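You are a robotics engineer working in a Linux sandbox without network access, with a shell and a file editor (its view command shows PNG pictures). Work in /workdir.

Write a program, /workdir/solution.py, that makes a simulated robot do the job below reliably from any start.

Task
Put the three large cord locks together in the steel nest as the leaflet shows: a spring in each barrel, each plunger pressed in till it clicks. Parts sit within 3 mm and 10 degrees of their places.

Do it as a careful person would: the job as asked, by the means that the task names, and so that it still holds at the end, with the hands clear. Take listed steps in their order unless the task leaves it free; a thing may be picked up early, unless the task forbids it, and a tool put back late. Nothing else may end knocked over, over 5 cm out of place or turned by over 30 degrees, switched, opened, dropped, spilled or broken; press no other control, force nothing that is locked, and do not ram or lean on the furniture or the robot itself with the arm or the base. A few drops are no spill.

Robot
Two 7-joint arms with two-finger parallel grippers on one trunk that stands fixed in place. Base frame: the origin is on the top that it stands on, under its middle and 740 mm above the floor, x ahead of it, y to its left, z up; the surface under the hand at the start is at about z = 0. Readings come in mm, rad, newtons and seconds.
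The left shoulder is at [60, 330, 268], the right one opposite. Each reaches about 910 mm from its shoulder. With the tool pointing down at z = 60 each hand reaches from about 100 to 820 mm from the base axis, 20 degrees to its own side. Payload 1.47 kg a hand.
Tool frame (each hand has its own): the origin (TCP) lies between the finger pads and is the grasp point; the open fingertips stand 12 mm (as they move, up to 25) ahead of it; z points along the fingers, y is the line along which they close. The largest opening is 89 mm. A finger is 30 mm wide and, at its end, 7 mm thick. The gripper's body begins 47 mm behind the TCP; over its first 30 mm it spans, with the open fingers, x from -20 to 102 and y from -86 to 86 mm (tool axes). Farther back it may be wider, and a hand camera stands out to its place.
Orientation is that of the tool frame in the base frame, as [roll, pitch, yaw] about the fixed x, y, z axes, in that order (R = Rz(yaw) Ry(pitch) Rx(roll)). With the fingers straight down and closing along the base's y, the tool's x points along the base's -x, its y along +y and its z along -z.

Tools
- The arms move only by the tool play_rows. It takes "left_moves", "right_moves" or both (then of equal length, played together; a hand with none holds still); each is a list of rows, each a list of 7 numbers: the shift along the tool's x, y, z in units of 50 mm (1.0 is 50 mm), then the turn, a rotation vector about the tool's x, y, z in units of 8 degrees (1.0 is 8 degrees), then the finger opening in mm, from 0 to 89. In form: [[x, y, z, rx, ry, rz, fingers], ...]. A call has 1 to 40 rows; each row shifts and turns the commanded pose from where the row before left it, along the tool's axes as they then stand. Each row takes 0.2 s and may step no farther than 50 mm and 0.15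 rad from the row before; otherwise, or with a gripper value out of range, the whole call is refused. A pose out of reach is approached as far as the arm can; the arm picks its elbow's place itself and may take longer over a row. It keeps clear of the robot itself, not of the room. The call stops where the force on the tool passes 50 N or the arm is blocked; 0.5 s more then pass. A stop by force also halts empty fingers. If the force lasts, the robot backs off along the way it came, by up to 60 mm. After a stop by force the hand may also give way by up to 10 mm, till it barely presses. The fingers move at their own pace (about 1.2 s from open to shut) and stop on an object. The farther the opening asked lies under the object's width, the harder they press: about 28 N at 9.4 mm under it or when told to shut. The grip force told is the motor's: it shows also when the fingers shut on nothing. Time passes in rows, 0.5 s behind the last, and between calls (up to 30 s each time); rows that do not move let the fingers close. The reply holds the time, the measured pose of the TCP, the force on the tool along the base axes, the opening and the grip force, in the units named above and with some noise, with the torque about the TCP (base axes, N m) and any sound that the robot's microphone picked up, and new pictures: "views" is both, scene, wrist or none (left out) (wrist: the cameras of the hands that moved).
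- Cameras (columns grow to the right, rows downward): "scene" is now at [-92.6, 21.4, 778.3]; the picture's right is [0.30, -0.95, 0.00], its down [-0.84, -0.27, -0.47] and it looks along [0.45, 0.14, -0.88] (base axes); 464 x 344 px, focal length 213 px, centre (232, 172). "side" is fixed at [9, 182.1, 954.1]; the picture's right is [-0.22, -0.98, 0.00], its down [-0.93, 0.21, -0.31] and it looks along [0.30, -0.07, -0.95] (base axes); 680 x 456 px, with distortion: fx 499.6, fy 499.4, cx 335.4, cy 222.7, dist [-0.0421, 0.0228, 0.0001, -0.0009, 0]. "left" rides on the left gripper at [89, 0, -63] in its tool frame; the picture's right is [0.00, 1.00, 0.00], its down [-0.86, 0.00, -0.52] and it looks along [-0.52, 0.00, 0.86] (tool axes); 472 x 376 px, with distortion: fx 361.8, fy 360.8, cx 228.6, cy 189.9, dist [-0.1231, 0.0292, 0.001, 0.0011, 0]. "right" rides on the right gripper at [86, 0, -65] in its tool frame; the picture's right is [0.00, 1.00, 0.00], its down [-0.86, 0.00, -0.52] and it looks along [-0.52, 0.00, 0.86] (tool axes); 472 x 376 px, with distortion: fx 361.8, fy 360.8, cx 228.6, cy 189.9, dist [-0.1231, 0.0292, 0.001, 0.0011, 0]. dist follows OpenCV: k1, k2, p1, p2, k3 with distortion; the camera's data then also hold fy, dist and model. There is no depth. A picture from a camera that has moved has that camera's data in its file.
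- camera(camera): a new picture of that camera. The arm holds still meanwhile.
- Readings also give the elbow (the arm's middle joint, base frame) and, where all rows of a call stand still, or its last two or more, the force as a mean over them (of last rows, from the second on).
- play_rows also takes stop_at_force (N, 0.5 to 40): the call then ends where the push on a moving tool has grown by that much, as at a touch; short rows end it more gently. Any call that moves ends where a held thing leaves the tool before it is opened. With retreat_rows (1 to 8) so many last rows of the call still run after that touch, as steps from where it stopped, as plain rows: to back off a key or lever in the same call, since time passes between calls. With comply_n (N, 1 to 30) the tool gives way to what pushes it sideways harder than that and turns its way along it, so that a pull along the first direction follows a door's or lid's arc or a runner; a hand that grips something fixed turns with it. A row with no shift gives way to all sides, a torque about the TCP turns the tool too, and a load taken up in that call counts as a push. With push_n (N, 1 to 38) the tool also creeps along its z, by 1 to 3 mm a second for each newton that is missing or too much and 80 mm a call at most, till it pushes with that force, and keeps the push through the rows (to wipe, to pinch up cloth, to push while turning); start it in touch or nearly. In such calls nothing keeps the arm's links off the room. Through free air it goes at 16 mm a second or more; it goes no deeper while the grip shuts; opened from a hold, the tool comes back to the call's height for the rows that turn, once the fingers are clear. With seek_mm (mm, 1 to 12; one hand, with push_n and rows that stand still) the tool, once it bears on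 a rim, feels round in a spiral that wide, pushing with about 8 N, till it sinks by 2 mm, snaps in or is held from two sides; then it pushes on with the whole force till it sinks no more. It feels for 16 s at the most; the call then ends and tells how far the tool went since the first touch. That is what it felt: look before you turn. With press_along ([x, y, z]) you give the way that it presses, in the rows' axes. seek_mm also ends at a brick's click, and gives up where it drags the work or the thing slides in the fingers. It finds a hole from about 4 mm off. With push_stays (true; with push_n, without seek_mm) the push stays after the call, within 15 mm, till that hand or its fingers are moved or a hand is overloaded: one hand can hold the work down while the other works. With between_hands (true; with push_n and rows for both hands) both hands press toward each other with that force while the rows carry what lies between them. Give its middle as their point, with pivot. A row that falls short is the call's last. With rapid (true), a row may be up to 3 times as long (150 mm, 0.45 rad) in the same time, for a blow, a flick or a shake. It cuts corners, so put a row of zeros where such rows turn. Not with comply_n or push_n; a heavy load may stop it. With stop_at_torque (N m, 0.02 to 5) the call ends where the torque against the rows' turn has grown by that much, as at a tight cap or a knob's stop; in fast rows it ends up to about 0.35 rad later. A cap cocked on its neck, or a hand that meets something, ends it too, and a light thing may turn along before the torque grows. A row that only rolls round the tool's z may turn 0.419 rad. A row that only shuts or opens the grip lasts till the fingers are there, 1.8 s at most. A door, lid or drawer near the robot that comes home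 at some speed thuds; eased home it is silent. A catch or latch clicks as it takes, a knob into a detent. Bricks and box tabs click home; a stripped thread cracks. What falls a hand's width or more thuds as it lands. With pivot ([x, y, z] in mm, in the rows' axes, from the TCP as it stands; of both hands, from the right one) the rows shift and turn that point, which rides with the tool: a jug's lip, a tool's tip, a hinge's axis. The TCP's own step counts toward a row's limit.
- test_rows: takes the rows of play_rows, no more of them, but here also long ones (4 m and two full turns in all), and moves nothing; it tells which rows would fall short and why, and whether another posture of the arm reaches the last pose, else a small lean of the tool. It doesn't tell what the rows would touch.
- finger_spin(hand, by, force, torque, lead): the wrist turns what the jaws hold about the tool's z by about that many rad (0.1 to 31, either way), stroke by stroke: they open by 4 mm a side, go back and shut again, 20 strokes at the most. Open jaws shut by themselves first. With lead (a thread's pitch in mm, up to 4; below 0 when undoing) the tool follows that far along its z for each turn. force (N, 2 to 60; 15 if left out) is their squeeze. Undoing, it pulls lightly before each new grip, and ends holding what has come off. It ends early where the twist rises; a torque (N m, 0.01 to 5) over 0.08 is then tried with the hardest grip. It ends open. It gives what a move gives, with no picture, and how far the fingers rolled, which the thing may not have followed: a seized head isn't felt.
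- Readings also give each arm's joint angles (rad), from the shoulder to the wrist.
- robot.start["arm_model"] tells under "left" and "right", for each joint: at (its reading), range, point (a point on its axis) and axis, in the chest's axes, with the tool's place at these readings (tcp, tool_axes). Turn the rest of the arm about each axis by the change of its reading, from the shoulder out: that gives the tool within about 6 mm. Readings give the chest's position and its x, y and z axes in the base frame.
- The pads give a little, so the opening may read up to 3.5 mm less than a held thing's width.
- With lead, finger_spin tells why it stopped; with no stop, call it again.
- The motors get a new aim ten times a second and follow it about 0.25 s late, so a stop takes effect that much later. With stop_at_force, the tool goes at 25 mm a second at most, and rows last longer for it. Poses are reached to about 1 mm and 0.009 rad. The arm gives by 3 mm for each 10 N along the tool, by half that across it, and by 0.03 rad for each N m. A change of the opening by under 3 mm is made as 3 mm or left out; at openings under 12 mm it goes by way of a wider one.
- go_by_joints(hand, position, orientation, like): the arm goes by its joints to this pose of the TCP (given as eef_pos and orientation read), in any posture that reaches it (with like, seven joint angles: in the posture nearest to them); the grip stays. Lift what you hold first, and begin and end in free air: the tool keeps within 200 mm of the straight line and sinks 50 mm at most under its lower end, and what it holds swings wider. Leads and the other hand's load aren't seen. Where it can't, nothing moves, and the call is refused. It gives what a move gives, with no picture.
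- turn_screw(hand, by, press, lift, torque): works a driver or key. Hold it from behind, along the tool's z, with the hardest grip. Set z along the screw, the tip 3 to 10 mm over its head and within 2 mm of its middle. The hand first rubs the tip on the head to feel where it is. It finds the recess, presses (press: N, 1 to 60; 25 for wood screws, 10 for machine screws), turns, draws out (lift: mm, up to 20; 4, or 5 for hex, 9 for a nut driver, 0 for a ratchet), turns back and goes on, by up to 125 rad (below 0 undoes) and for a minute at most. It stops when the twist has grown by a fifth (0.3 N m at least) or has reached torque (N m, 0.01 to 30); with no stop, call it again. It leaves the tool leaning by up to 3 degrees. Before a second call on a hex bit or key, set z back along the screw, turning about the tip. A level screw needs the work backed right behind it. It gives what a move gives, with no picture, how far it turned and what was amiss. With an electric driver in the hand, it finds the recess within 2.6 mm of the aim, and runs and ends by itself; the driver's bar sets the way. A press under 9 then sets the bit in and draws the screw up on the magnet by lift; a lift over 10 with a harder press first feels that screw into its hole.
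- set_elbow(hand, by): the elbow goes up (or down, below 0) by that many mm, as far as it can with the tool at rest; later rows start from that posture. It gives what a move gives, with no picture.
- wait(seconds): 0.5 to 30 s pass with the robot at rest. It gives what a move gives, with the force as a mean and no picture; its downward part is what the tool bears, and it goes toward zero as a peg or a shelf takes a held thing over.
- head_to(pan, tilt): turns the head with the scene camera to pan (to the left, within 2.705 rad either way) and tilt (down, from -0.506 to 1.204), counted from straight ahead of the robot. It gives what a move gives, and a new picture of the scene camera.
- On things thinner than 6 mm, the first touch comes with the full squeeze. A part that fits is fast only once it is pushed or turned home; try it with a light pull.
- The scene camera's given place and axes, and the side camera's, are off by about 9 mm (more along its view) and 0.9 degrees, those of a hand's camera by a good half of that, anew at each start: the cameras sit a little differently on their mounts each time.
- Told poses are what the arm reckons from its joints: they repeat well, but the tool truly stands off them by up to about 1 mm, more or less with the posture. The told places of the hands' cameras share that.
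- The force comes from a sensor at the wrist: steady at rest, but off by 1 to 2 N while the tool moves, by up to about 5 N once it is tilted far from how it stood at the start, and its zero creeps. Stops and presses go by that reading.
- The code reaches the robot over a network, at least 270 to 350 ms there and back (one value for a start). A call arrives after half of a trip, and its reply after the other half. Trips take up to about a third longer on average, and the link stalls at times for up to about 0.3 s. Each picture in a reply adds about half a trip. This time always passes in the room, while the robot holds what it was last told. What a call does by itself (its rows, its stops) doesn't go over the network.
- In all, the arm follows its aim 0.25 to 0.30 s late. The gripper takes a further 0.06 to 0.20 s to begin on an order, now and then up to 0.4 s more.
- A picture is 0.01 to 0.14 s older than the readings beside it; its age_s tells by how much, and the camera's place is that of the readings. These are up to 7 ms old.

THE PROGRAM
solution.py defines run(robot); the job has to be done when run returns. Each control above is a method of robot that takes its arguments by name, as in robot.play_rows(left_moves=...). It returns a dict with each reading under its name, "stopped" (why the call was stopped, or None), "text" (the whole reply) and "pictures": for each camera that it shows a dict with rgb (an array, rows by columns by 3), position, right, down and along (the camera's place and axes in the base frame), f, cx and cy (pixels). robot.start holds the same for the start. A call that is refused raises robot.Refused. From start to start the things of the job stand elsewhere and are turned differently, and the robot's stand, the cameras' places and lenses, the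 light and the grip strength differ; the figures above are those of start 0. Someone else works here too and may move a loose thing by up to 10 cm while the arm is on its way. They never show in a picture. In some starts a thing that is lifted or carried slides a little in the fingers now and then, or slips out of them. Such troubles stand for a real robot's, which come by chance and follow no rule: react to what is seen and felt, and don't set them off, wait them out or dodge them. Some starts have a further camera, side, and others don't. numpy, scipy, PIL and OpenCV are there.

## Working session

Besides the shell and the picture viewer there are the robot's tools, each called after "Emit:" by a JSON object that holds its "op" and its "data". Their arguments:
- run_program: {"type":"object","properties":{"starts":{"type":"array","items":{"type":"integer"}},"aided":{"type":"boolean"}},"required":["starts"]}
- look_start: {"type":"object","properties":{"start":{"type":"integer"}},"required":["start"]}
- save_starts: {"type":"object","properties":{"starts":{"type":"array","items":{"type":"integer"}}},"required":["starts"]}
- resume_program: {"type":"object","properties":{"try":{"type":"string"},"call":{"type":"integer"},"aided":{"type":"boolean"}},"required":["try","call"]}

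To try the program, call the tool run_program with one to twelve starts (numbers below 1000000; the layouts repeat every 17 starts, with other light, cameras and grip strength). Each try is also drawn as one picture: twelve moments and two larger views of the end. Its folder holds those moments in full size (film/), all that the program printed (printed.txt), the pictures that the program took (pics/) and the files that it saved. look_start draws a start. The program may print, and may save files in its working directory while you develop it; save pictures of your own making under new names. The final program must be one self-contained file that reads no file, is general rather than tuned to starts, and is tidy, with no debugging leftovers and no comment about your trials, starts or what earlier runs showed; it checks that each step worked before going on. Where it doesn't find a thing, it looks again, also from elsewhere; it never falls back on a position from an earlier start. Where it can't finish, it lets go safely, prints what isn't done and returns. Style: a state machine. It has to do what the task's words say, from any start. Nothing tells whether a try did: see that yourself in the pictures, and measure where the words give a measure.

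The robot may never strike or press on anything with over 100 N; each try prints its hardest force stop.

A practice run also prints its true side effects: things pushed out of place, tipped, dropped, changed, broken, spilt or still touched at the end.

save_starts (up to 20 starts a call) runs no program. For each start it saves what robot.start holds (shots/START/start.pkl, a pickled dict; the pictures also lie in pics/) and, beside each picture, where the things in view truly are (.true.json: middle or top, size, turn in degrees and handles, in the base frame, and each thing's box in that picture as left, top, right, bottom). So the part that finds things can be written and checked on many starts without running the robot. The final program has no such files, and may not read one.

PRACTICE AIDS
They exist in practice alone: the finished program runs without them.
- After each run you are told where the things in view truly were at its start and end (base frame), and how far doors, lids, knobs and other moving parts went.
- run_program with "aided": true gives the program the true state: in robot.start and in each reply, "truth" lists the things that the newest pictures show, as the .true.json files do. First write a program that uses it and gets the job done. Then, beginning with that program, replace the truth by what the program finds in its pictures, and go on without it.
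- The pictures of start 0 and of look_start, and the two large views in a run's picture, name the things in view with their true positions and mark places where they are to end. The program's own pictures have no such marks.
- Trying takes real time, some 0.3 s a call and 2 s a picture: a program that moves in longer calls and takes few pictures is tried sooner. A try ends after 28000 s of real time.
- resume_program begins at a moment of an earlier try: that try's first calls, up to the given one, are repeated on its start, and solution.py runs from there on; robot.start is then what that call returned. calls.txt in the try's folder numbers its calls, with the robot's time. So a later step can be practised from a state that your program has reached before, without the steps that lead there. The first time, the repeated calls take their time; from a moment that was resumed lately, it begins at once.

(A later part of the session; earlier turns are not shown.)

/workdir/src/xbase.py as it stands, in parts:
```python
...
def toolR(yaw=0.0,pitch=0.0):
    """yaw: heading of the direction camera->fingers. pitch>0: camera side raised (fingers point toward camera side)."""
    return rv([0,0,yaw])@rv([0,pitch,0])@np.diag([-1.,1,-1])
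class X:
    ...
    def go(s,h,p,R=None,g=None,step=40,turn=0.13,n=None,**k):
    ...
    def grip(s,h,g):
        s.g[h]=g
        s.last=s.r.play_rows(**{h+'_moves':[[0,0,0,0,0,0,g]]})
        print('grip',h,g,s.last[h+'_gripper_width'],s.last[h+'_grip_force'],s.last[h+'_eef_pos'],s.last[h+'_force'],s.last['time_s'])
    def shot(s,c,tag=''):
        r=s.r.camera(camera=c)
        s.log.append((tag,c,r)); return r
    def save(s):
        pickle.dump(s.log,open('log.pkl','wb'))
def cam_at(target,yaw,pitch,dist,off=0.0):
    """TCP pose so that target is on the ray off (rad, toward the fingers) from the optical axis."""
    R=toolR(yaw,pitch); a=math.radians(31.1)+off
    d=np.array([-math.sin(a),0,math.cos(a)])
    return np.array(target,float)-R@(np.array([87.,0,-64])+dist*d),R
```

```bash
cd /workdir; ls runs/003_start0 runs/003_start0/pics | head -70; head -c 2500 runs/003_start0/printed.txt; head -5 runs/003_start0/calls.txt
cat > mont.py <<'E'
import sys,cv2,numpy as np
# mont.py out scale cols files... (file[:x0,y0,x1,y1])
out,sc,cols=sys.argv[1],float(sys.argv[2]),int(sys.argv[3]); ims=[]
import os
g=float(os.environ.get('G',1))
for f in sys.argv[4:]:
    fn,_,c=f.partition(':'); im=cv2.imread(fn)
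    if c: x0,y0,x1,y1=map(int,c.split(',')); im=im[y0:y1,x0:x1]
    if g!=1: im=(255*(im/255.)**g).astype(np.uint8)
    im=cv2.resize(im,None,fx=sc,fy=sc,interpolation=cv2.INTER_CUBIC if sc>=1 else cv2.INTER_AREA)
    cv2.putText(im,os.path.basename(fn)[:-4],(3,14),0,0.5,(0,0,255),1); ims.append(im)
H=max(i.shape[0] for i in ims); W=max(i.shape[1] for i in ims); rows=-(-len(ims)//cols)
M=np.zeros((H*rows,W*cols,3),np.uint8)
for k,i in enumerate(ims): M[k//cols*H:k//cols*H+i.shape[0],k%cols*W:k%cols*W+i.shape[1]]=i
cv2.imwrite(out,M)
E
```

```text
runs/003_start0:
calls.txt
film
film.png
log.pkl
pics
printed.txt
solution.py

runs/003_start0/pics:
000_left.json
000_left.png
000_right.json
000_right.png
000_scene.json
000_scene.png
000_side.json
000_side.png
001_right.json
001_right.png
003_right.json
003_right.png
005_right.json
005_right.png
008_right.json
008_right.png
010_right.json
010_right.png
012_right.json
012_right.png
015_right.json
015_right.png
017_right.json
017_right.png
020_right.json
020_right.png
024_right.json
024_right.png
026_right.json
026_right.png
029_right.json
029_right.png
031_right.json
031_right.png
035_right.json
035_right.png
037_right.json
037_right.png
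040_right.json
040_right.png
042_right.json
042_right.png
044_right.json
044_right.png
/workdir/runs/003_start0 ['.link', 'solution.py', 'printed.txt', 'pics'] ['Refused', 'start']
taken
dict_keys(['stopped', 'text', 'taken', 'truth', 'pictures'])
go right [330  60 250] err [-0.2 -0.1 -0.3] [-0.0016  0.     -0.0006] stop None F [0.0, 0.0, 0.3] w 88.8 0.1 t 2.1
time_s: 2.1
left_eef_pos: [432.0, 473.3, 243.7]
left_orientation: [3.141, 0.0, 3.142]
left_force: [0.0, -0.1, -0.1]
left_ft_torque: [0.02, 0.01, 0.0]
left_gripper_width: 88.8
left_grip_force: 0.1
left_joint angles: [-0.463, -0.248, 0.087, 2.253, 0.024, 1.134, 2.752]
left_elbow: [42.9, 317.1, 564.9]
right_eef_pos: [329.8, 59.9, 249.7]
right_orientation: [-3.14, 0.0, 3.141]
right_force: [0.0, 0.0, 0.3]
right_ft_torque: [0.0, -0.01, 0.01]
right_gripper_width: 88.8
right_grip_force: 0.1
right_joint angles: [0.653, 0.002, 0.314, 1.976, -0.002, 1.166, -2.175]
right_elbow: [89.9, -286.0, 560.9]
right joints allow a turn about the tool's z of: [5.236, -0.873]
chest position: [0.0, 0.0, 268.0]
chest axes: [[1.0, 0.0, 0.0], [0.0, 1.0, 0.0], [0.0, 0.0, 1.0]]
head pan, tilt: [0.307, 1.077]
go right [330 100 250] err [0.6 0.  0.7] [ 0.0014  0.0013 -0.0029] stop None F [0.0, -0.3, 0.2] w 88.8 0.0 t 4.4
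go right [384.7 125.  251.4] err [-0.53  0.4  -1.36] [ 0.0005 -0.0013  0.0013] stop None F [-0.1, -0.1, -0.1] w 88.8 0.0 t 7.5
go right [401.7 125.   92.3] err [0.46 0.1  0.83] [-0.0014 -0.0003  0.0043] stop None F [0.4, 0.1, 0.3] w 88.8 0.2 t 9.7
go right [372.4 125.   91. ] err [-0.65 -0.6   0.6 ] [-0.0036  0.002   0.0006] stop None F [0.0, 0.2, -0.3] w 88.8 0.1 t 12.2
go right [313.7  83.   80.9] err [ 0.01 -0.3  -0.08] [ 0.0016 -0.009  -0.0004] stop None F [0.2, -0.1, -0.1] w 88.8 0.2 t 14.1
go right [305.2  96.3  80.9] err [-0.31  1.39 -0.18] [-0.0025  0.004   0.0001] stop None F [0.0, 0.2, 0.1] w 88.8 0.1 t 17.4
go right [335.8  65.9  71. ] err [ 0.14 -0.66 -0.75] [ 0.0019  0.0029 -0.0076] stop None F [0.3, 0.1, -0.5] w 88.8 0.1 t 21.6
go right [ 230.7 -108.   114.3] err [ 1.21 -1.2  -0.35] [0.0016 0.002  0.0016] stop None F [-0.1, 0.5, -0.1] w 88.8 0.0 t 24.5
go right [ 277.2 -108.    37.2] err [-0.48  1.    0.81] [-0.0016  0.002   0.0016] stop None F [0.0, 0.1, -0.2] w 88.8 0.1 t 26.0
go right [ 263.8 -154.    55. ] err [-0.1   0.2  -0.15] [ 0.0056 -0.005   0.0016] stop None F [-0.3, 0.1, 0.2] w 88.8 0.0 t 27.9
go right [ 258.6 -144.4   39.5] err [ 1.44 -0.61 -0.56] [-0.0087 -0.0039 -0.0038] stop None F [-0.2, -0.1, -0.1] w 88.8 0.0 t 30.3
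go right [ 224.8 -173.3   54.3] err [-0.1  -0.04 -0.011 0.2 s camera
2 2.1 s play_rows
3 2.5 s camera
4 4.4 s play_rows
5 4.8 s camera
```

```bash
cd /workdir; P=runs/003_start0/pics; python3 mont.py v/m.png 1.3 2 $P/003_right.png $P/005_right.png $P/008_right.png $P/010_right.png; G=0.6 python3 mont.py v/m2.png 4 3 $P/{015,017,020}_right.png:170,130,290,250  $P/026_right.png:170,70,290,190 $P/{029,031}_right.png:170,130,290,250 $P/024_right.png:170,130,290,250 $P/012_right.png:170,130,290,250; ls $P/*.png | wc -l
```

```text
22
```

View /workdir/v/m.png

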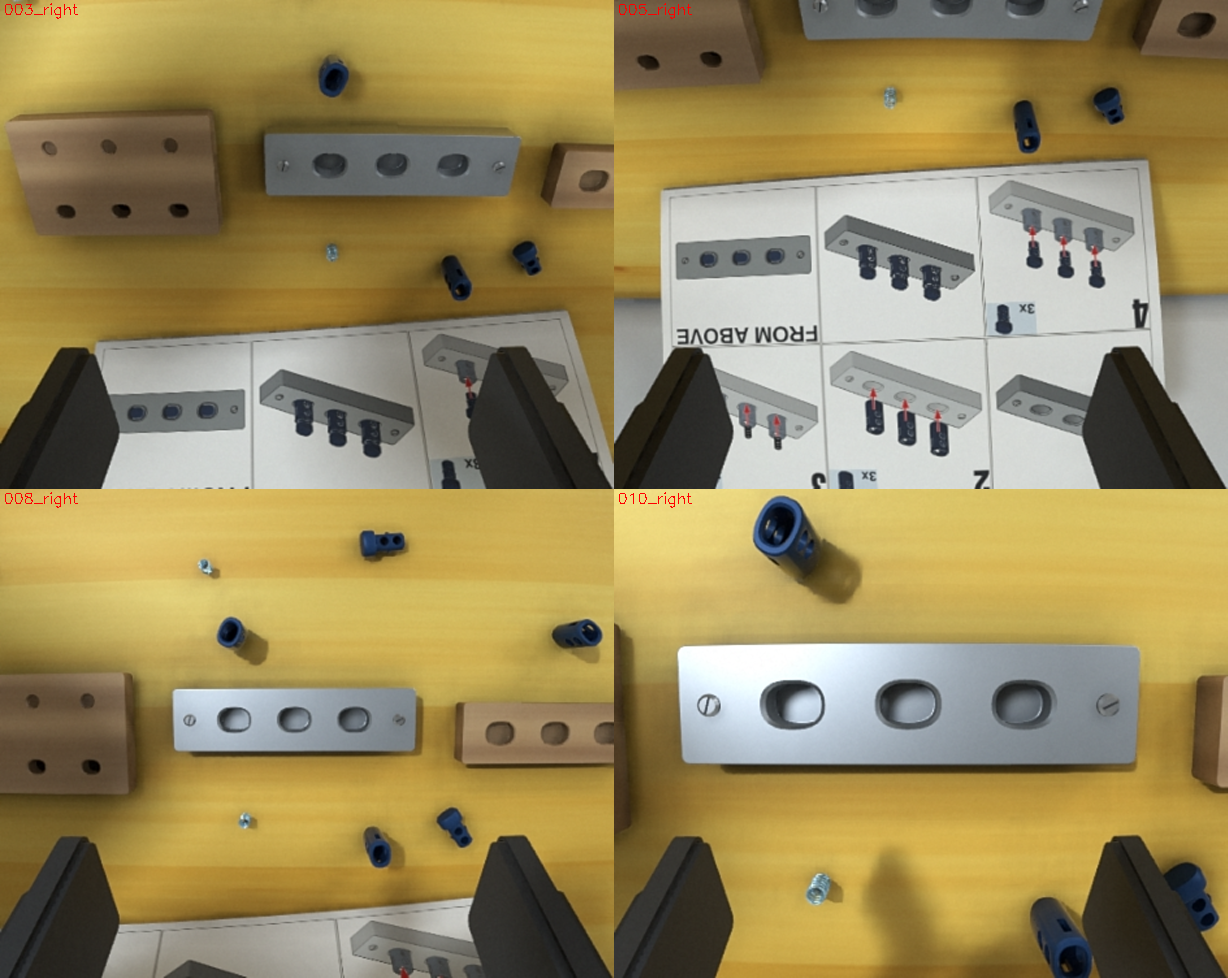

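View /workdir/v/m2.png

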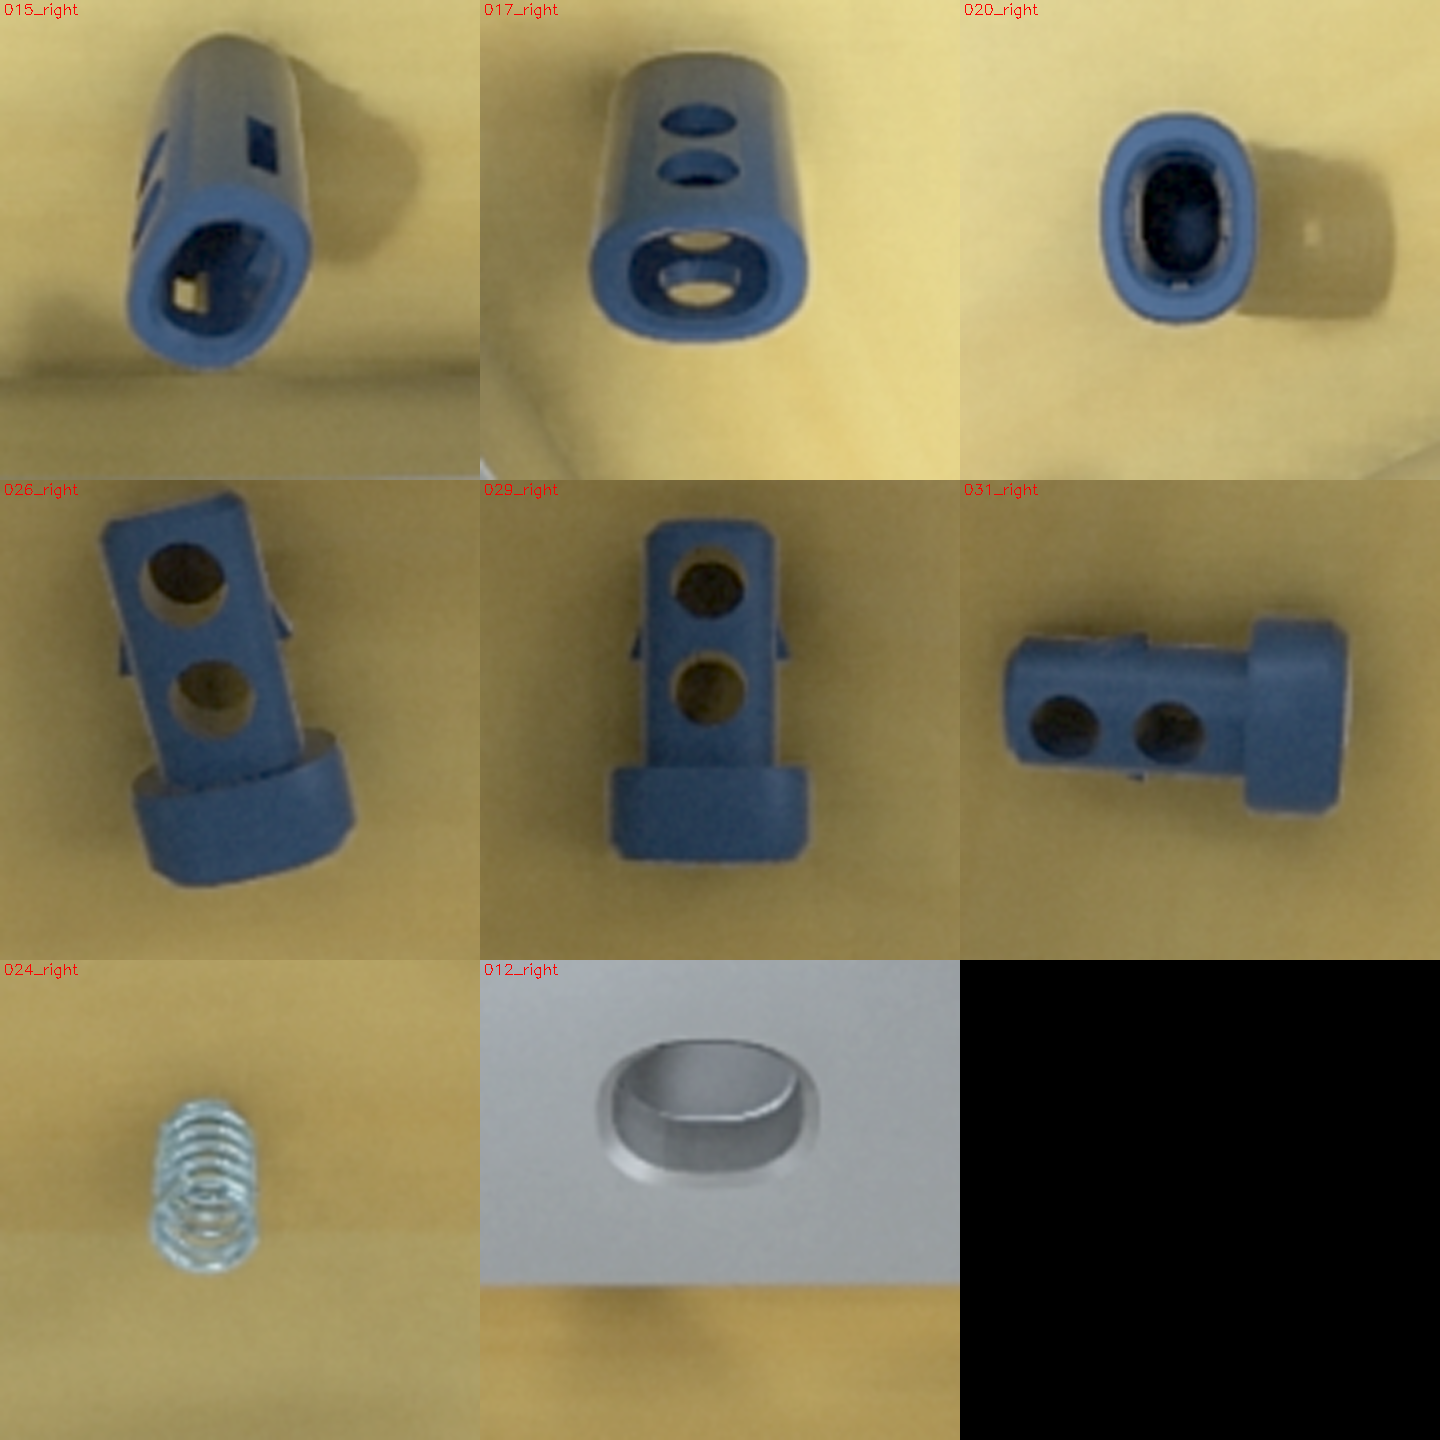

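```bash
cd /workdir; P=runs/003_start0/pics; G=0.55 python3 mont.py v/m.png 1.5 2 $P/{026,035,037,040,042,044}_right.png:0,200,472,376
```

```text
(no output)
```

View /workdir/v/m.png

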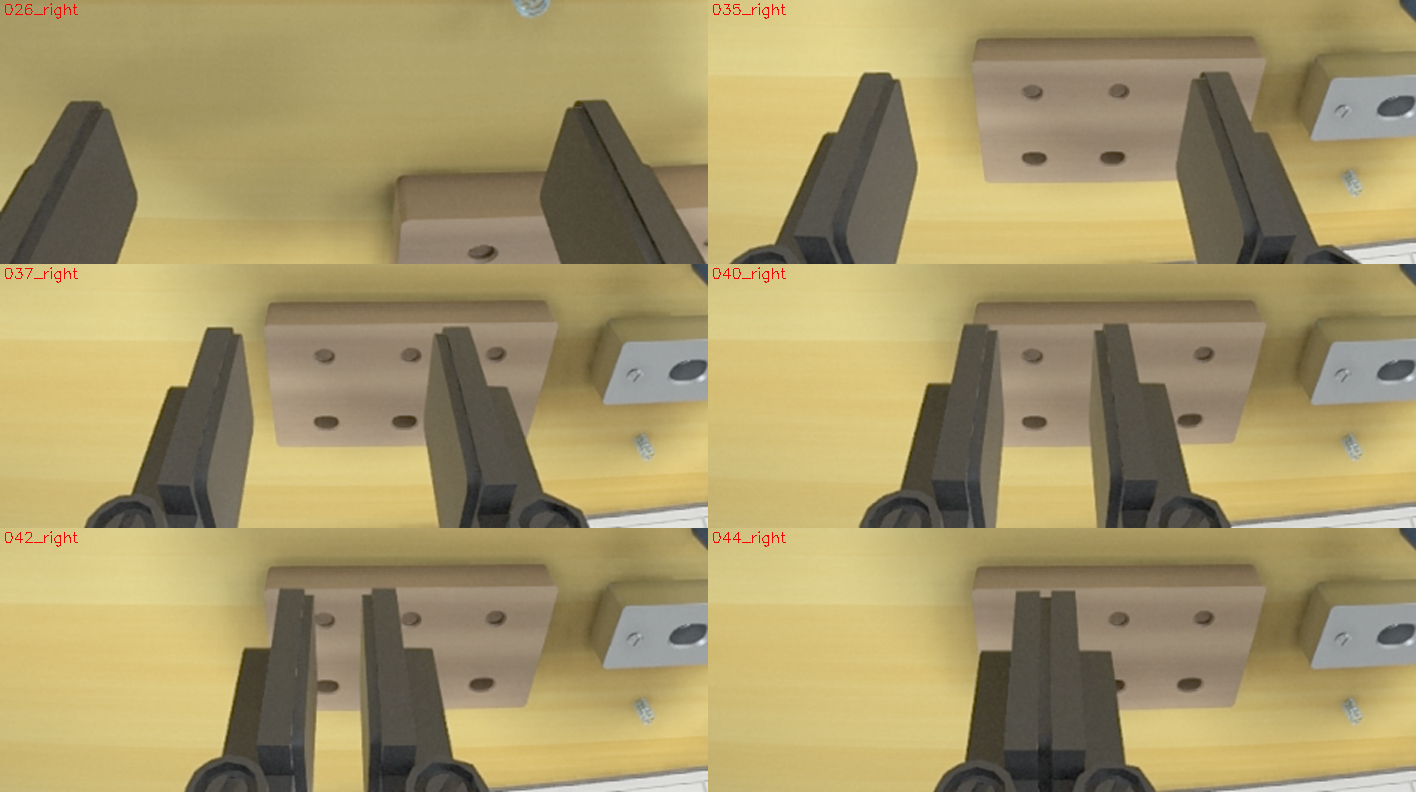

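View /workdir/runs/003_start0/film.png

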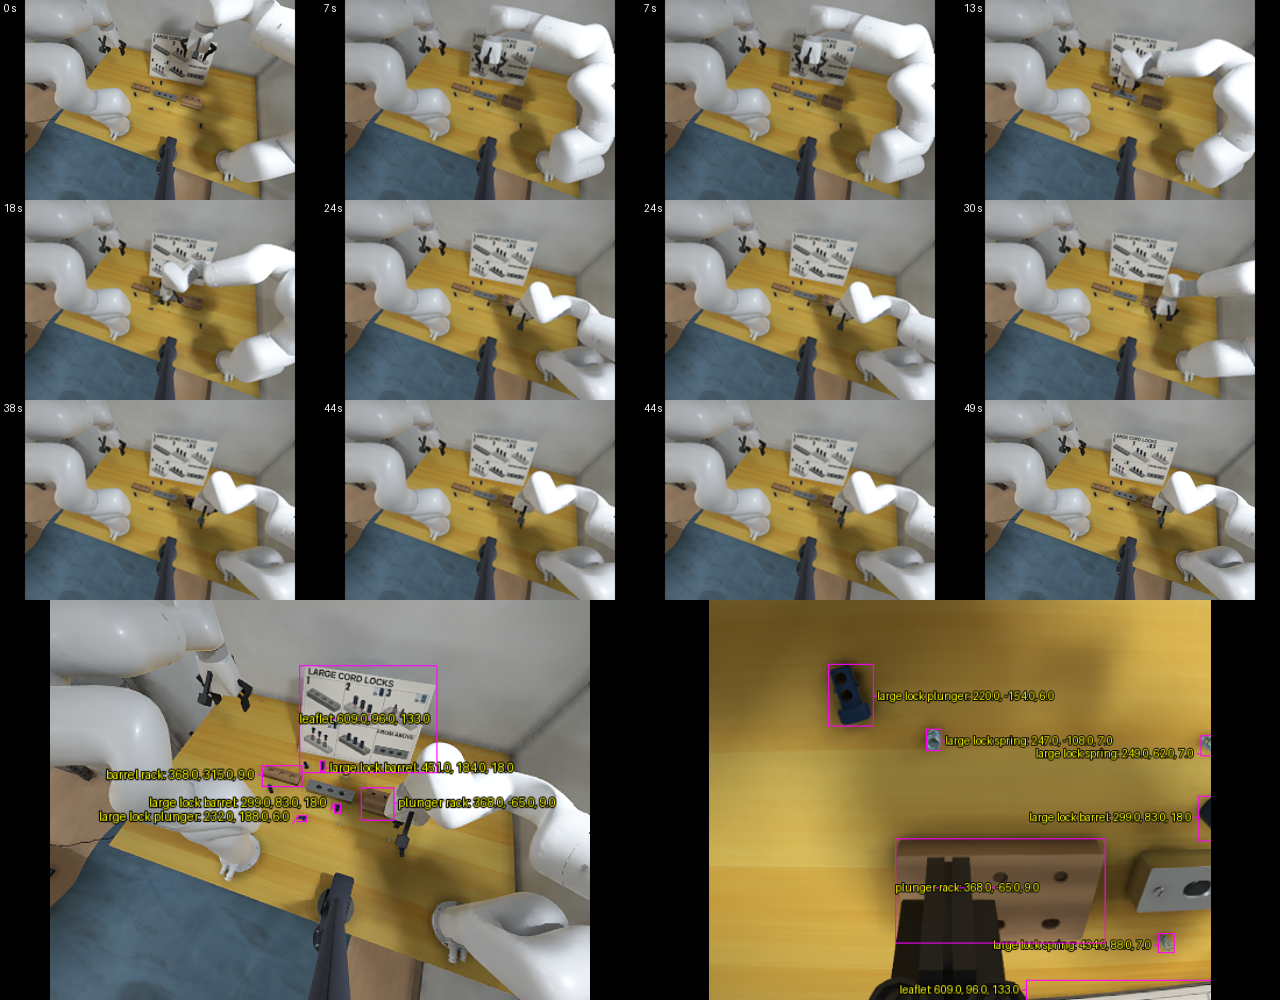

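```bash
cd /workdir; mkdir -p v/t; for i in $(seq 0 16); do cp shots/$i/pics/000_scene.png v/t/sc$i.png; cp shots/$i/pics/000_right.png v/t/r$i.png;  cp shots/$i/pics/000_left.png v/t/l$i.png; done; python3 mont.py v/m.png 0.8 4 v/t/sc{1..16}.png;  python3 mont.py v/m2.png 0.6 5 v/t/l{1,2,3,4,6,8,10,14,15,16}.png v/t/r{5,7,9,11,12,13,1,2,14,15}.png
```

```text
(no output)
```

View /workdir/v/m.png

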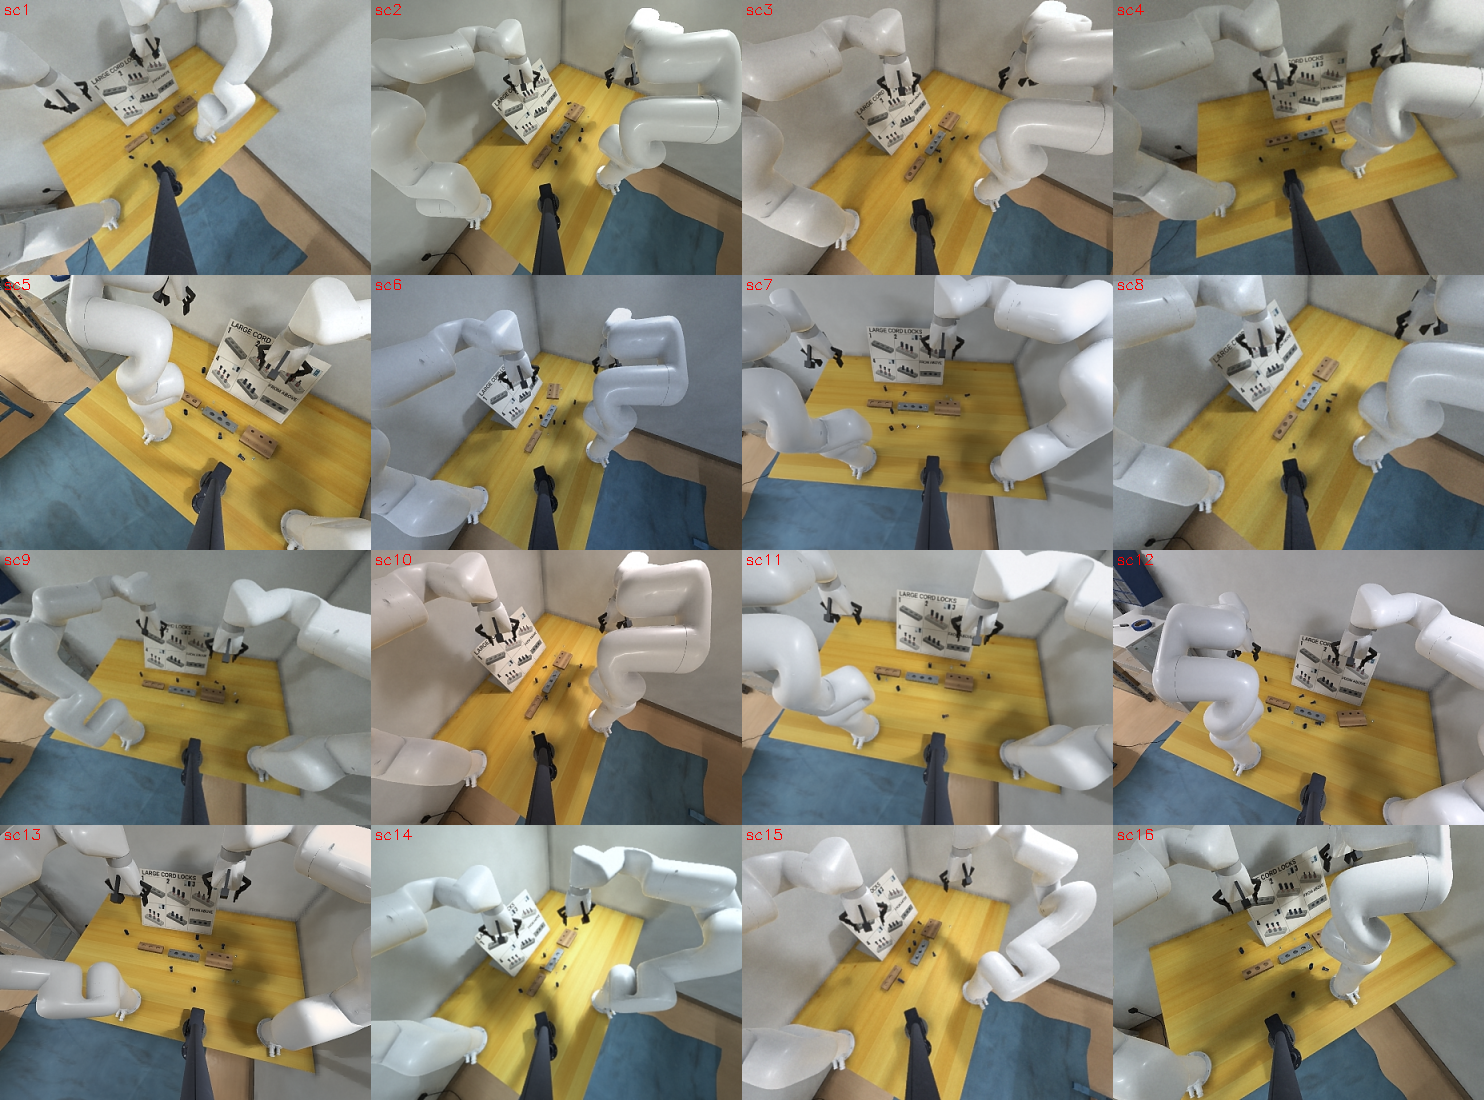

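View /workdir/v/m2.png

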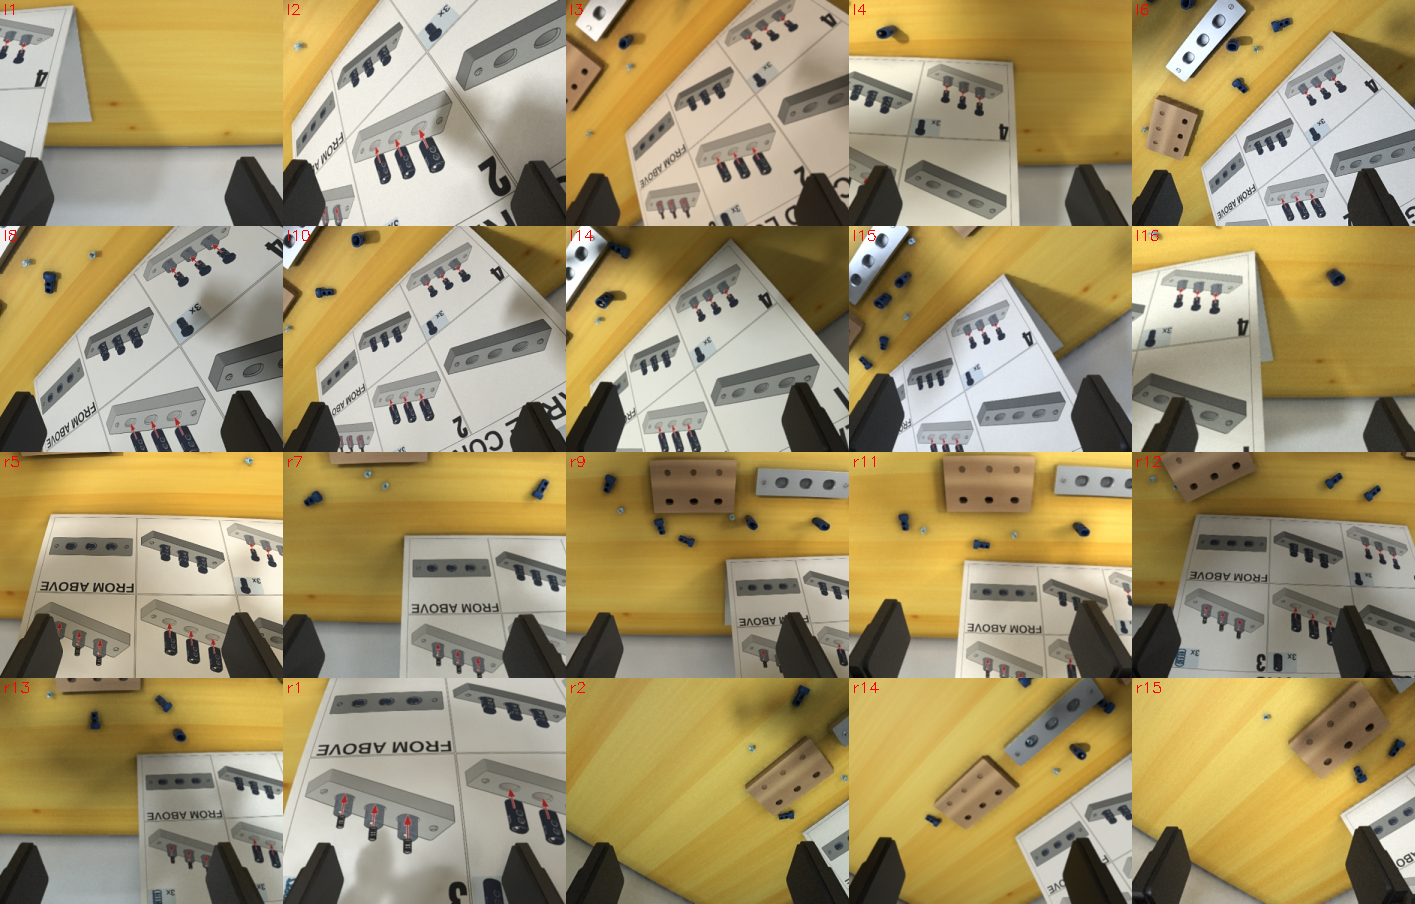

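```bash
cd /workdir; cat > ortho.py <<'E'
import pickle,json,glob,sys,cv2,numpy as np
def projs(p,P):
    d=P-p['position']; z=d@p['along']
    x=d@p['right']/z; y=d@p['down']/z
    if 'dist' in p:
        k1,k2,p1,p2,k3=p['dist']; r=x*x+y*y; g=1+k1*r+k2*r*r
        x,y=x*g+2*p1*x*y+p2*(r+2*x*x), y*g+p1*(r+2*y*y)+2*p2*x*y
    return np.stack([p['cx']+p['f']*x,p['cy']+p.get('fy',p['f'])*y],-1)
NEST={0:(368,125,-90),1:(268,-175,-90),2:(384,-146.5,-45),3:(384,-146.5,-45),4:(268,-175,-90),5:(268,125,-90),6:(384,-146.5,-45),7:(368,125,-90),8:(384,-146.5,-45),9:(368,125,-90),10:(384,-146.5,-45),11:(368,125,-90),12:(368,125,-90),13:(368,125,-90),14:(384,-146.5,-45),15:(384,-146.5,-45),16:(318,-225,-90)}
if __name__=='__main__':
  ims=[];pts=[]
  for i in range(17):
    s=pickle.load(open(f'shots/{i}/start.pkl','rb')); p=s['pictures']['scene']
    x,y,a=NEST[i]; a=np.radians(a); u=np.array([np.cos(a),np.sin(a),0]); v=np.array([-np.sin(a),np.cos(a),0]); c=np.array([x,y,0])
    U,V=np.meshgrid(np.arange(-900,900,4.),np.arange(600,-700,-4.))
    m=projs(p,c+U[...,None]*u+V[...,None]*v).astype(np.float32)
    im=cv2.remap(p['rgb'],m[...,0],m[...,1],1)[...,::-1].copy()
    for k in range(-800,900,200): cv2.line(im,((k+900)//4,0),((k+900)//4,325),(255,0,255),1) if k%400==0 else 0
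    for k in (-400,0,400): cv2.line(im,(0,(600-k)//4),(450,(600-k)//4),(255,0,255),1)
    if i in (0,1,2,5,16,14): ims.append(im)
    th={}
    for f in glob.glob(f'shots/{i}/pics/*.true.json'):
        for t in json.load(open(f))['things']: th[(t['name'],tuple(t['centre']))]=t
    print(i,' '.join('%s(%d,%d)'%(n.split()[-1][0] if 'rack' not in n else 'R',(np.array(q)-c)@u,(np.array(q)-c)@v) for n,q in sorted(th)))
  cv2.imwrite('v/m.png',np.vstack([np.hstack(ims[:3]),np.hstack(ims[3:])]))
E
python3 ortho.py
```

```text
0 R(-190,0) b(-202,-71) b(41,-69) b(-58,83) p(279,-148) p(-63,-136) p(-122,74) s(233,-121) s(37,66) l(29,241) R(190,0)
1 R(-190,0) b(-226,-148) b(-48,-109) b(-260,-57) p(-120,-51) p(-206,66) p(44,78) l(33,228) R(190,0)
2 R(-189,0) b(-182,-85) b(15,-129) b(-56,22) p(-97,-59) p(91,-105) p(243,71) s(201,-94) s(110,78) l(31,225) R(189,0)
3 R(-189,0) b(-83,-90) b(-78,71) b(49,49) p(-34,-47) p(137,-146) p(85,-80) s(235,-98) s(86,80) s(279,102) l(8,252) R(189,0)
4 R(-190,0) b(10,-105) b(-299,-86) b(9,88) p(96,-77) p(-15,-67) p(-165,-59) s(76,39) l(32,226) R(190,0)
5 R(-190,0) b(-146,-73) b(-315,-15) b(-216,179) p(165,-102) p(41,-74) p(0,32) s(208,-77) s(-73,54) l(30,238) R(190,0)
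6 R(-189,0) b(-32,-63) b(-30,31) b(167,-126) p(0,-119) p(-107,66) p(25,93) s(-47,66) s(252,7) l(40,246) R(207,52)
7 R(-190,0) b(-96,-147) b(-111,-47) b(-178,102) p(-38,-123) p(-61,81) p(305,96) s(209,60) s(184,78) l(-52,259) R(190,0)
8 R(-189,0) b(-252,-88) b(-24,-126) b(-42,-73) p(24,-105) p(71,-109) p(34,81) s(-38,102) s(32,40) l(4,252) R(189,0)
9 R(-190,0) b(-291,58) b(88,60) b(-44,62) p(339,-7) p(254,73) p(206,102) s(324,40) s(121,54) l(-86,234) R(190,0)
10 R(-189,0) b(-317,-73) b(22,-120) b(-37,73) p(-109,-35) p(198,-127) p(81,82) s(92,-8) s(201,65) s(314,51) l(40,260) R(189,0)
11 R(-190,0) b(-105,-93) b(-222,-47) b(27,72) p(145,-190) p(342,65) p(203,110) s(308,80) s(143,89) l(30,250) R(190,0)
12 R(-190,0) b(0,-87) b(-212,-60) b(-332,131) p(58,-45) p(-4,70) p(-81,89) s(322,66) s(279,80) l(43,240) R(214,41)
13 R(-190,0) b(91,-191) b(-358,68) b(50,120) p(-47,-102) p(80,67) p(202,95) s(276,47) l(-86,253) R(190,0)
14 R(-189,0) b(-139,-103) b(-263,52) b(-3,59) p(-19,-86) p(-83,29) p(298,-17) s(-73,-61) s(44,-10) s(47,70) l(-3,236) R(189,0)
15 R(-201,62) b(-198,7) b(-15,50) b(40,45) p(22,-84) p(130,94) p(205,90) s(-70,23) s(44,94) s(254,-98) l(80,247) R(189,0)
16 R(-190,0) b(-108,-188) b(24,-111) b(-220,124) p(78,-150) p(273,-88) p(100,48) s(303,4) s(-51,53) s(35,64) l(88,217) R(190,0)
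```

View /workdir/v/m.png

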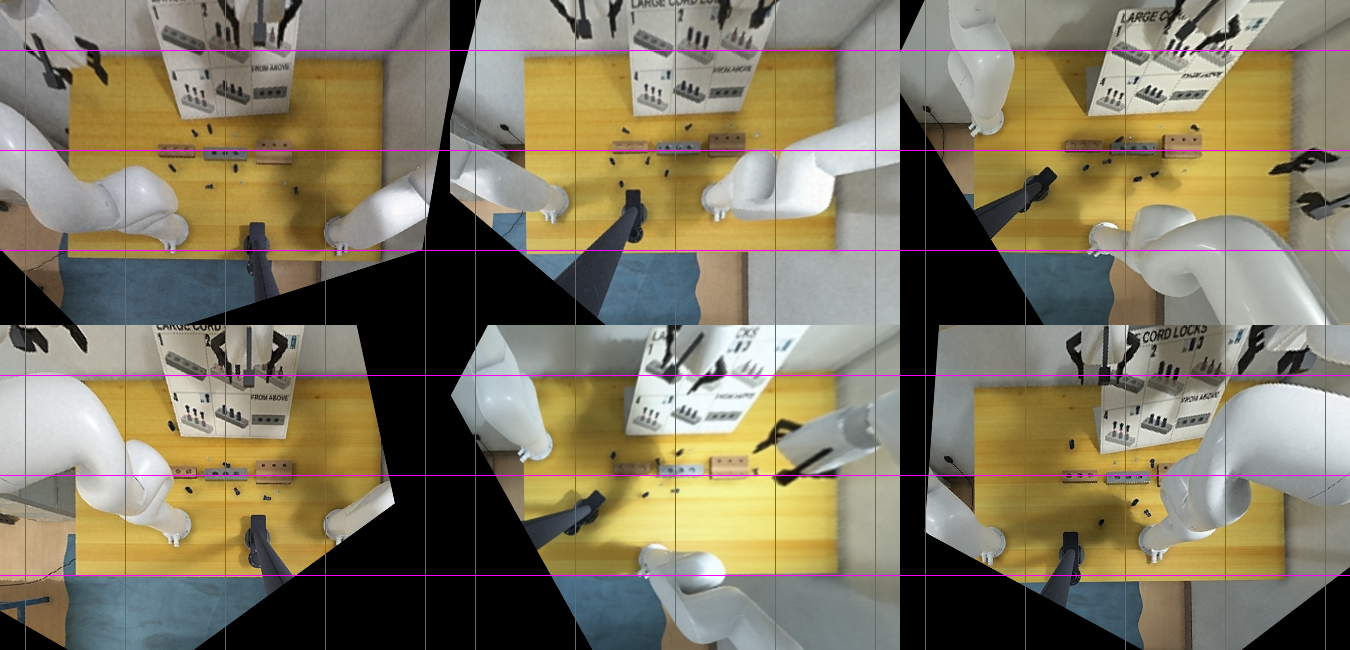

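```bash
cd /workdir; python3 - <<'E'
s=open('src/xbase.py').read()
s=s.replace("s.log.append((tag,c,r)); return r","s.log.append((tag,c,r,s.last)); return r")
open('src/xbase.py','w').write(s)
E
cat > src/e2.py <<'E'
def short(r):
    return ' | '.join(l for l in r['text'].split('\n') if not any(l.startswith(k) for k in ('left_','right_','chest','head','time','right joints','left joints')))
def run(robot):
    x=X(robot); D=math.radians
    N=[368,125,18]
    for h,sg in (('right',1),('left',-1)):
        x.go(h,[330,100,250],toolR(0,0))
        if h=='right':
            r=robot.test_rows(right_moves=[[0,0,0,0,0,-90/8,89],[0,0,0,0,8,0,89],[-12,0,0,0,0,0,89]]); print(r)
            r=robot.test_rows(right_moves=[[0,0,0,0,0,90/8,89],[0,0,0,0,4,0,89]]); print(r)
        for yaw,pitch,d in ((0,25,300),(0,25,165),(0,0,165),(0,-15,190),(25*sg,10,180),(-30*sg,10,180),(-60*sg,10,200),(-90*sg,0,210),(-90*sg,25,220),(-135*sg,20,200),(-180*sg,25,170),(-180*sg,0,170),(-90*sg,0,300)):
            x.go(h,*cam_at(N,D(yaw),D(pitch),d)); x.shot(h,'nest')
            print(x.last[h+'_joint angles'],x.last[h+'_elbow'])
        P=[280,-30 if h=='right' else 260,0]
        x.go(h,[P[0],P[1],160],toolR(0,0))
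        x.go(h,[P[0]-20,P[1],70],toolR(0,0))
        for g in (89,70,50,30,16,8,0):
            x.grip(h,g); x.shot(h,'fing%d'%g)
        for k in range(3): x.go(h,[P[0],P[1],40],toolR(0,0))
        for d in (0.3,0.3,0.3,-0.3,-0.3):
            x.last=robot.play_rows(**{h+'_moves':[[d/50,0,0,0,0,0,0]]}); print('rel',d,x.last[h+'_eef_pos'],x.last[h+'_orientation'])
        for k in range(2):
            x.last=robot.play_rows(**{h+'_moves':[[0,0,0,0,0,0,0]]}); print('still',x.last[h+'_eef_pos'],x.last[h+'_orientation'])
        x.go(h,[P[0],P[1],18],toolR(0,0),step=2,stop_at_force=3); print(short(x.last))
        x.last=robot.wait(seconds=0.5); print(x.last[h+'_eef_pos'],x.last[h+'_force'])
        x.go(h,[P[0],P[1],30],toolR(0,0))
        x.go(h,[P[0],P[1],18],toolR(0,0),step=0.5,stop_at_force=2); print(short(x.last))
        x.last=robot.wait(seconds=0.5); print(x.last[h+'_eef_pos'],x.last[h+'_force'])
        for k in range(3):
            x.last=robot.play_rows(**{h+'_moves':[[0,0,1/50,0,0,0,0],[0]*7,[0]*7]}); print('push',x.last[h+'_eef_pos'],x.last[h+'_force'])
        x.go(h,[P[0],P[1],90],toolR(0,0))
        x.go(h,[368,145,90],toolR(0,0))
        x.go(h,[368,145,48],toolR(0,0))
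        x.go(h,[368,145,36],toolR(0,0),step=0.5,stop_at_force=2); print(short(x.last))
        x.last=robot.wait(seconds=0.5); print(x.last[h+'_eef_pos'],x.last[h+'_force'])
        x.go(h,[368,145,200],toolR(0,0),g=89)
        x.go(h,[330,-200 if h=='right' else 400,250],toolR(0,0))
    x.save()
E
cat src/xbase.py src/e2.py > solution.py
```

```text
(no output)
```

Emit:
{"op": "run_program", "data": {"starts": [0]}}

```text
start 0: the program ran to its end; ended at 222 s after 142 calls; force stops 0; side effects: none; picture: runs/004_start0/film.png
truly, at the start (base frame, mm): large lock barrel middle [296.0, 327.0, 18.0], turned 49.0 degrees; large lock spring middle [434.0, 88.0, 7.0], turned 46.0 degrees; large lock barrel middle [451.0, 184.0, 18.0], turned -175.0 degrees; large lock spring middle [247.0, -108.0, 7.0], turned 153.0 degrees; large lock barrel middle [299.0, 83.0, 18.0], turned 155.0 degrees; large lock plunger middle [232.0, 188.0, 6.0], turned 7.0 degrees; large lock plunger middle [442.0, 247.0, 6.0], turned -54.0 degrees; large lock plunger middle [220.0, -154.0, 6.0], turned 104.0 degrees; leaflet middle [609.0, 96.0, 133.0], turned -85.0 degrees; barrel rack middle [368.0, 315.0, 9.0], turned -90.0 degrees; plunger rack middle [368.0, -65.0, 9.0], turned -90.0 degrees
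truly, at the end (base frame, mm): large lock barrel middle [296.0, 327.0, 18.0], turned 49.0 degrees; large lock spring middle [434.0, 88.0, 7.0], turned 46.0 degrees; large lock barrel middle [451.0, 184.0, 18.0], turned -175.0 degrees; large lock spring middle [247.0, -108.0, 7.0], turned 153.0 degrees; large lock barrel middle [299.0, 83.0, 18.0], turned 155.0 degrees; large lock plunger middle [232.0, 188.0, 6.0], turned 7.0 degrees; large lock plunger middle [442.0, 247.0, 6.0], turned -54.0 degrees; large lock plunger middle [220.0, -154.0, 6.0], turned 104.0 degrees; plunger rack middle [368.0, -65.0, 9.0], turned -90.0 degrees; barrel rack middle [368.0, 315.0, 9.0], turned -90.0 degrees; leaflet middle [609.0, 96.0, 133.0], turned -85.0 degrees
None F [-0.2, -0.2, 0.2] w 0.0 22.6 t 143.4
go left [280 260  40] err [  95.2 -131.7   68.8] [-0.0234  0.172   0.2768] stop None F [-0.1, -0.1, 0.1] w 0.0 22.8 t 144.6
go left [280 260  40] err [  95.2 -131.7   68.8] [-0.0234  0.172   0.2768] stop None F [-0.2, -0.1, 0.4] w 0.0 22.2 t 145.7
rel 0.3 [375.2, 128.3, 108.8] [3.141, -0.173, -2.864]
rel 0.3 [375.2, 128.3, 108.8] [3.141, -0.173, -2.864]
rel 0.3 [375.2, 128.3, 108.8] [3.141, -0.173, -2.864]
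rel -0.3 [375.2, 128.3, 108.8] [3.141, -0.173, -2.864]
rel -0.3 [375.2, 128.3, 108.8] [3.141, -0.173, -2.864]
still [375.2, 128.3, 108.8] [3.141, -0.173, -2.864]
still [375.2, 128.3, 108.8] [3.141, -0.173, -2.864]
go left [280 260  18] err [ 29.7 -39.5  27.5] [-0.016   0.0594  0.081 ] stop None F [-0.2, 0.0, 0.3] w 0.0 22.5 t 175.2
hardest press of base, trunk or arm so far: 95 N | stops so far: 1
[309.7, 220.5, 45.5] [-0.3, -0.2, 0.2]
go left [280 260  30] err [ 29.7 -39.5  15.5] [-0.016   0.0594  0.081 ] stop None F [-0.3, -0.2, 0.2] w 0.0 22.3 t 177.7
go left [280 260  18] err [ 29.7 -39.5  27.5] [-0.016   0.0594  0.081 ] stop None F [-0.2, -0.2, 0.2] w 0.0 22.7 t 203.4
hardest press of base, trunk or arm so far: 95 N | stops so far: 1
[309.7, 220.5, 45.5] [-0.2, -0.2, 0.2]
push [309.7, 220.5, 45.5] [-0.2, -0.1, 0.3]
push [309.7, 220.5, 45.5] [-0.2, -0.1, 0.3]
push [309.7, 220.5, 45.5] [-0.1, -0.2, 0.1]
go left [280 260  90] err [ 29.7 -39.5 -44.5] [-0.016   0.0594  0.081 ] stop None F [-0.2, 0.1, 0.2] w 0.0 22.9 t 210.4
go left [368 145  90] err [-0.4  0.3  0.7] [ 0.0036 -0.003  -0.0016] stop None F [-0.2, 0.0, -0.2] w 0.0 22.7 t 211.9
go left [368 145  48] err [-0.4 -0.3 -0.8] [ 0.0016 -0.002   0.0006] stop None F [-0.1, -0.1, 0.2] w 0.0 23.1 t 213.2
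go left [368 145  36] err [-0.4 -0.4  8.4] [ 0.0016 -0.005  -0.0016] stop stopped in row 8 (left hand): the force on the tool changed by as much as was asked; the commanded pose now lies on the row's line, as far along as the tool got F [0.1, -0.1, 0.3] w 0.0 22.4 t 215.8
hardest press of base, trunk or arm so far: 95 N | stops so far: 1 | stopped in row 8 (left hand): the force on the tool changed by as much as was asked; the commanded pose now lies on the row's line, as far along as the tool got
[367.5, 144.6, 44.4] [0.0, 0.1, 0.3]
go left [368 145 200] err [0.9 1.1 0.2] [-0.0036  0.005   0.0016] stop None F [-0.1, 0.0, -0.1] w 83.2 0.1 t 218.9
go left [330 400 250] err [ 0.8 -1.2  0.2] [0.0036 0.     0.0004] stop None F [-0.4, 0.1, -0.1] w 88.8 0.0 t 222.0
```

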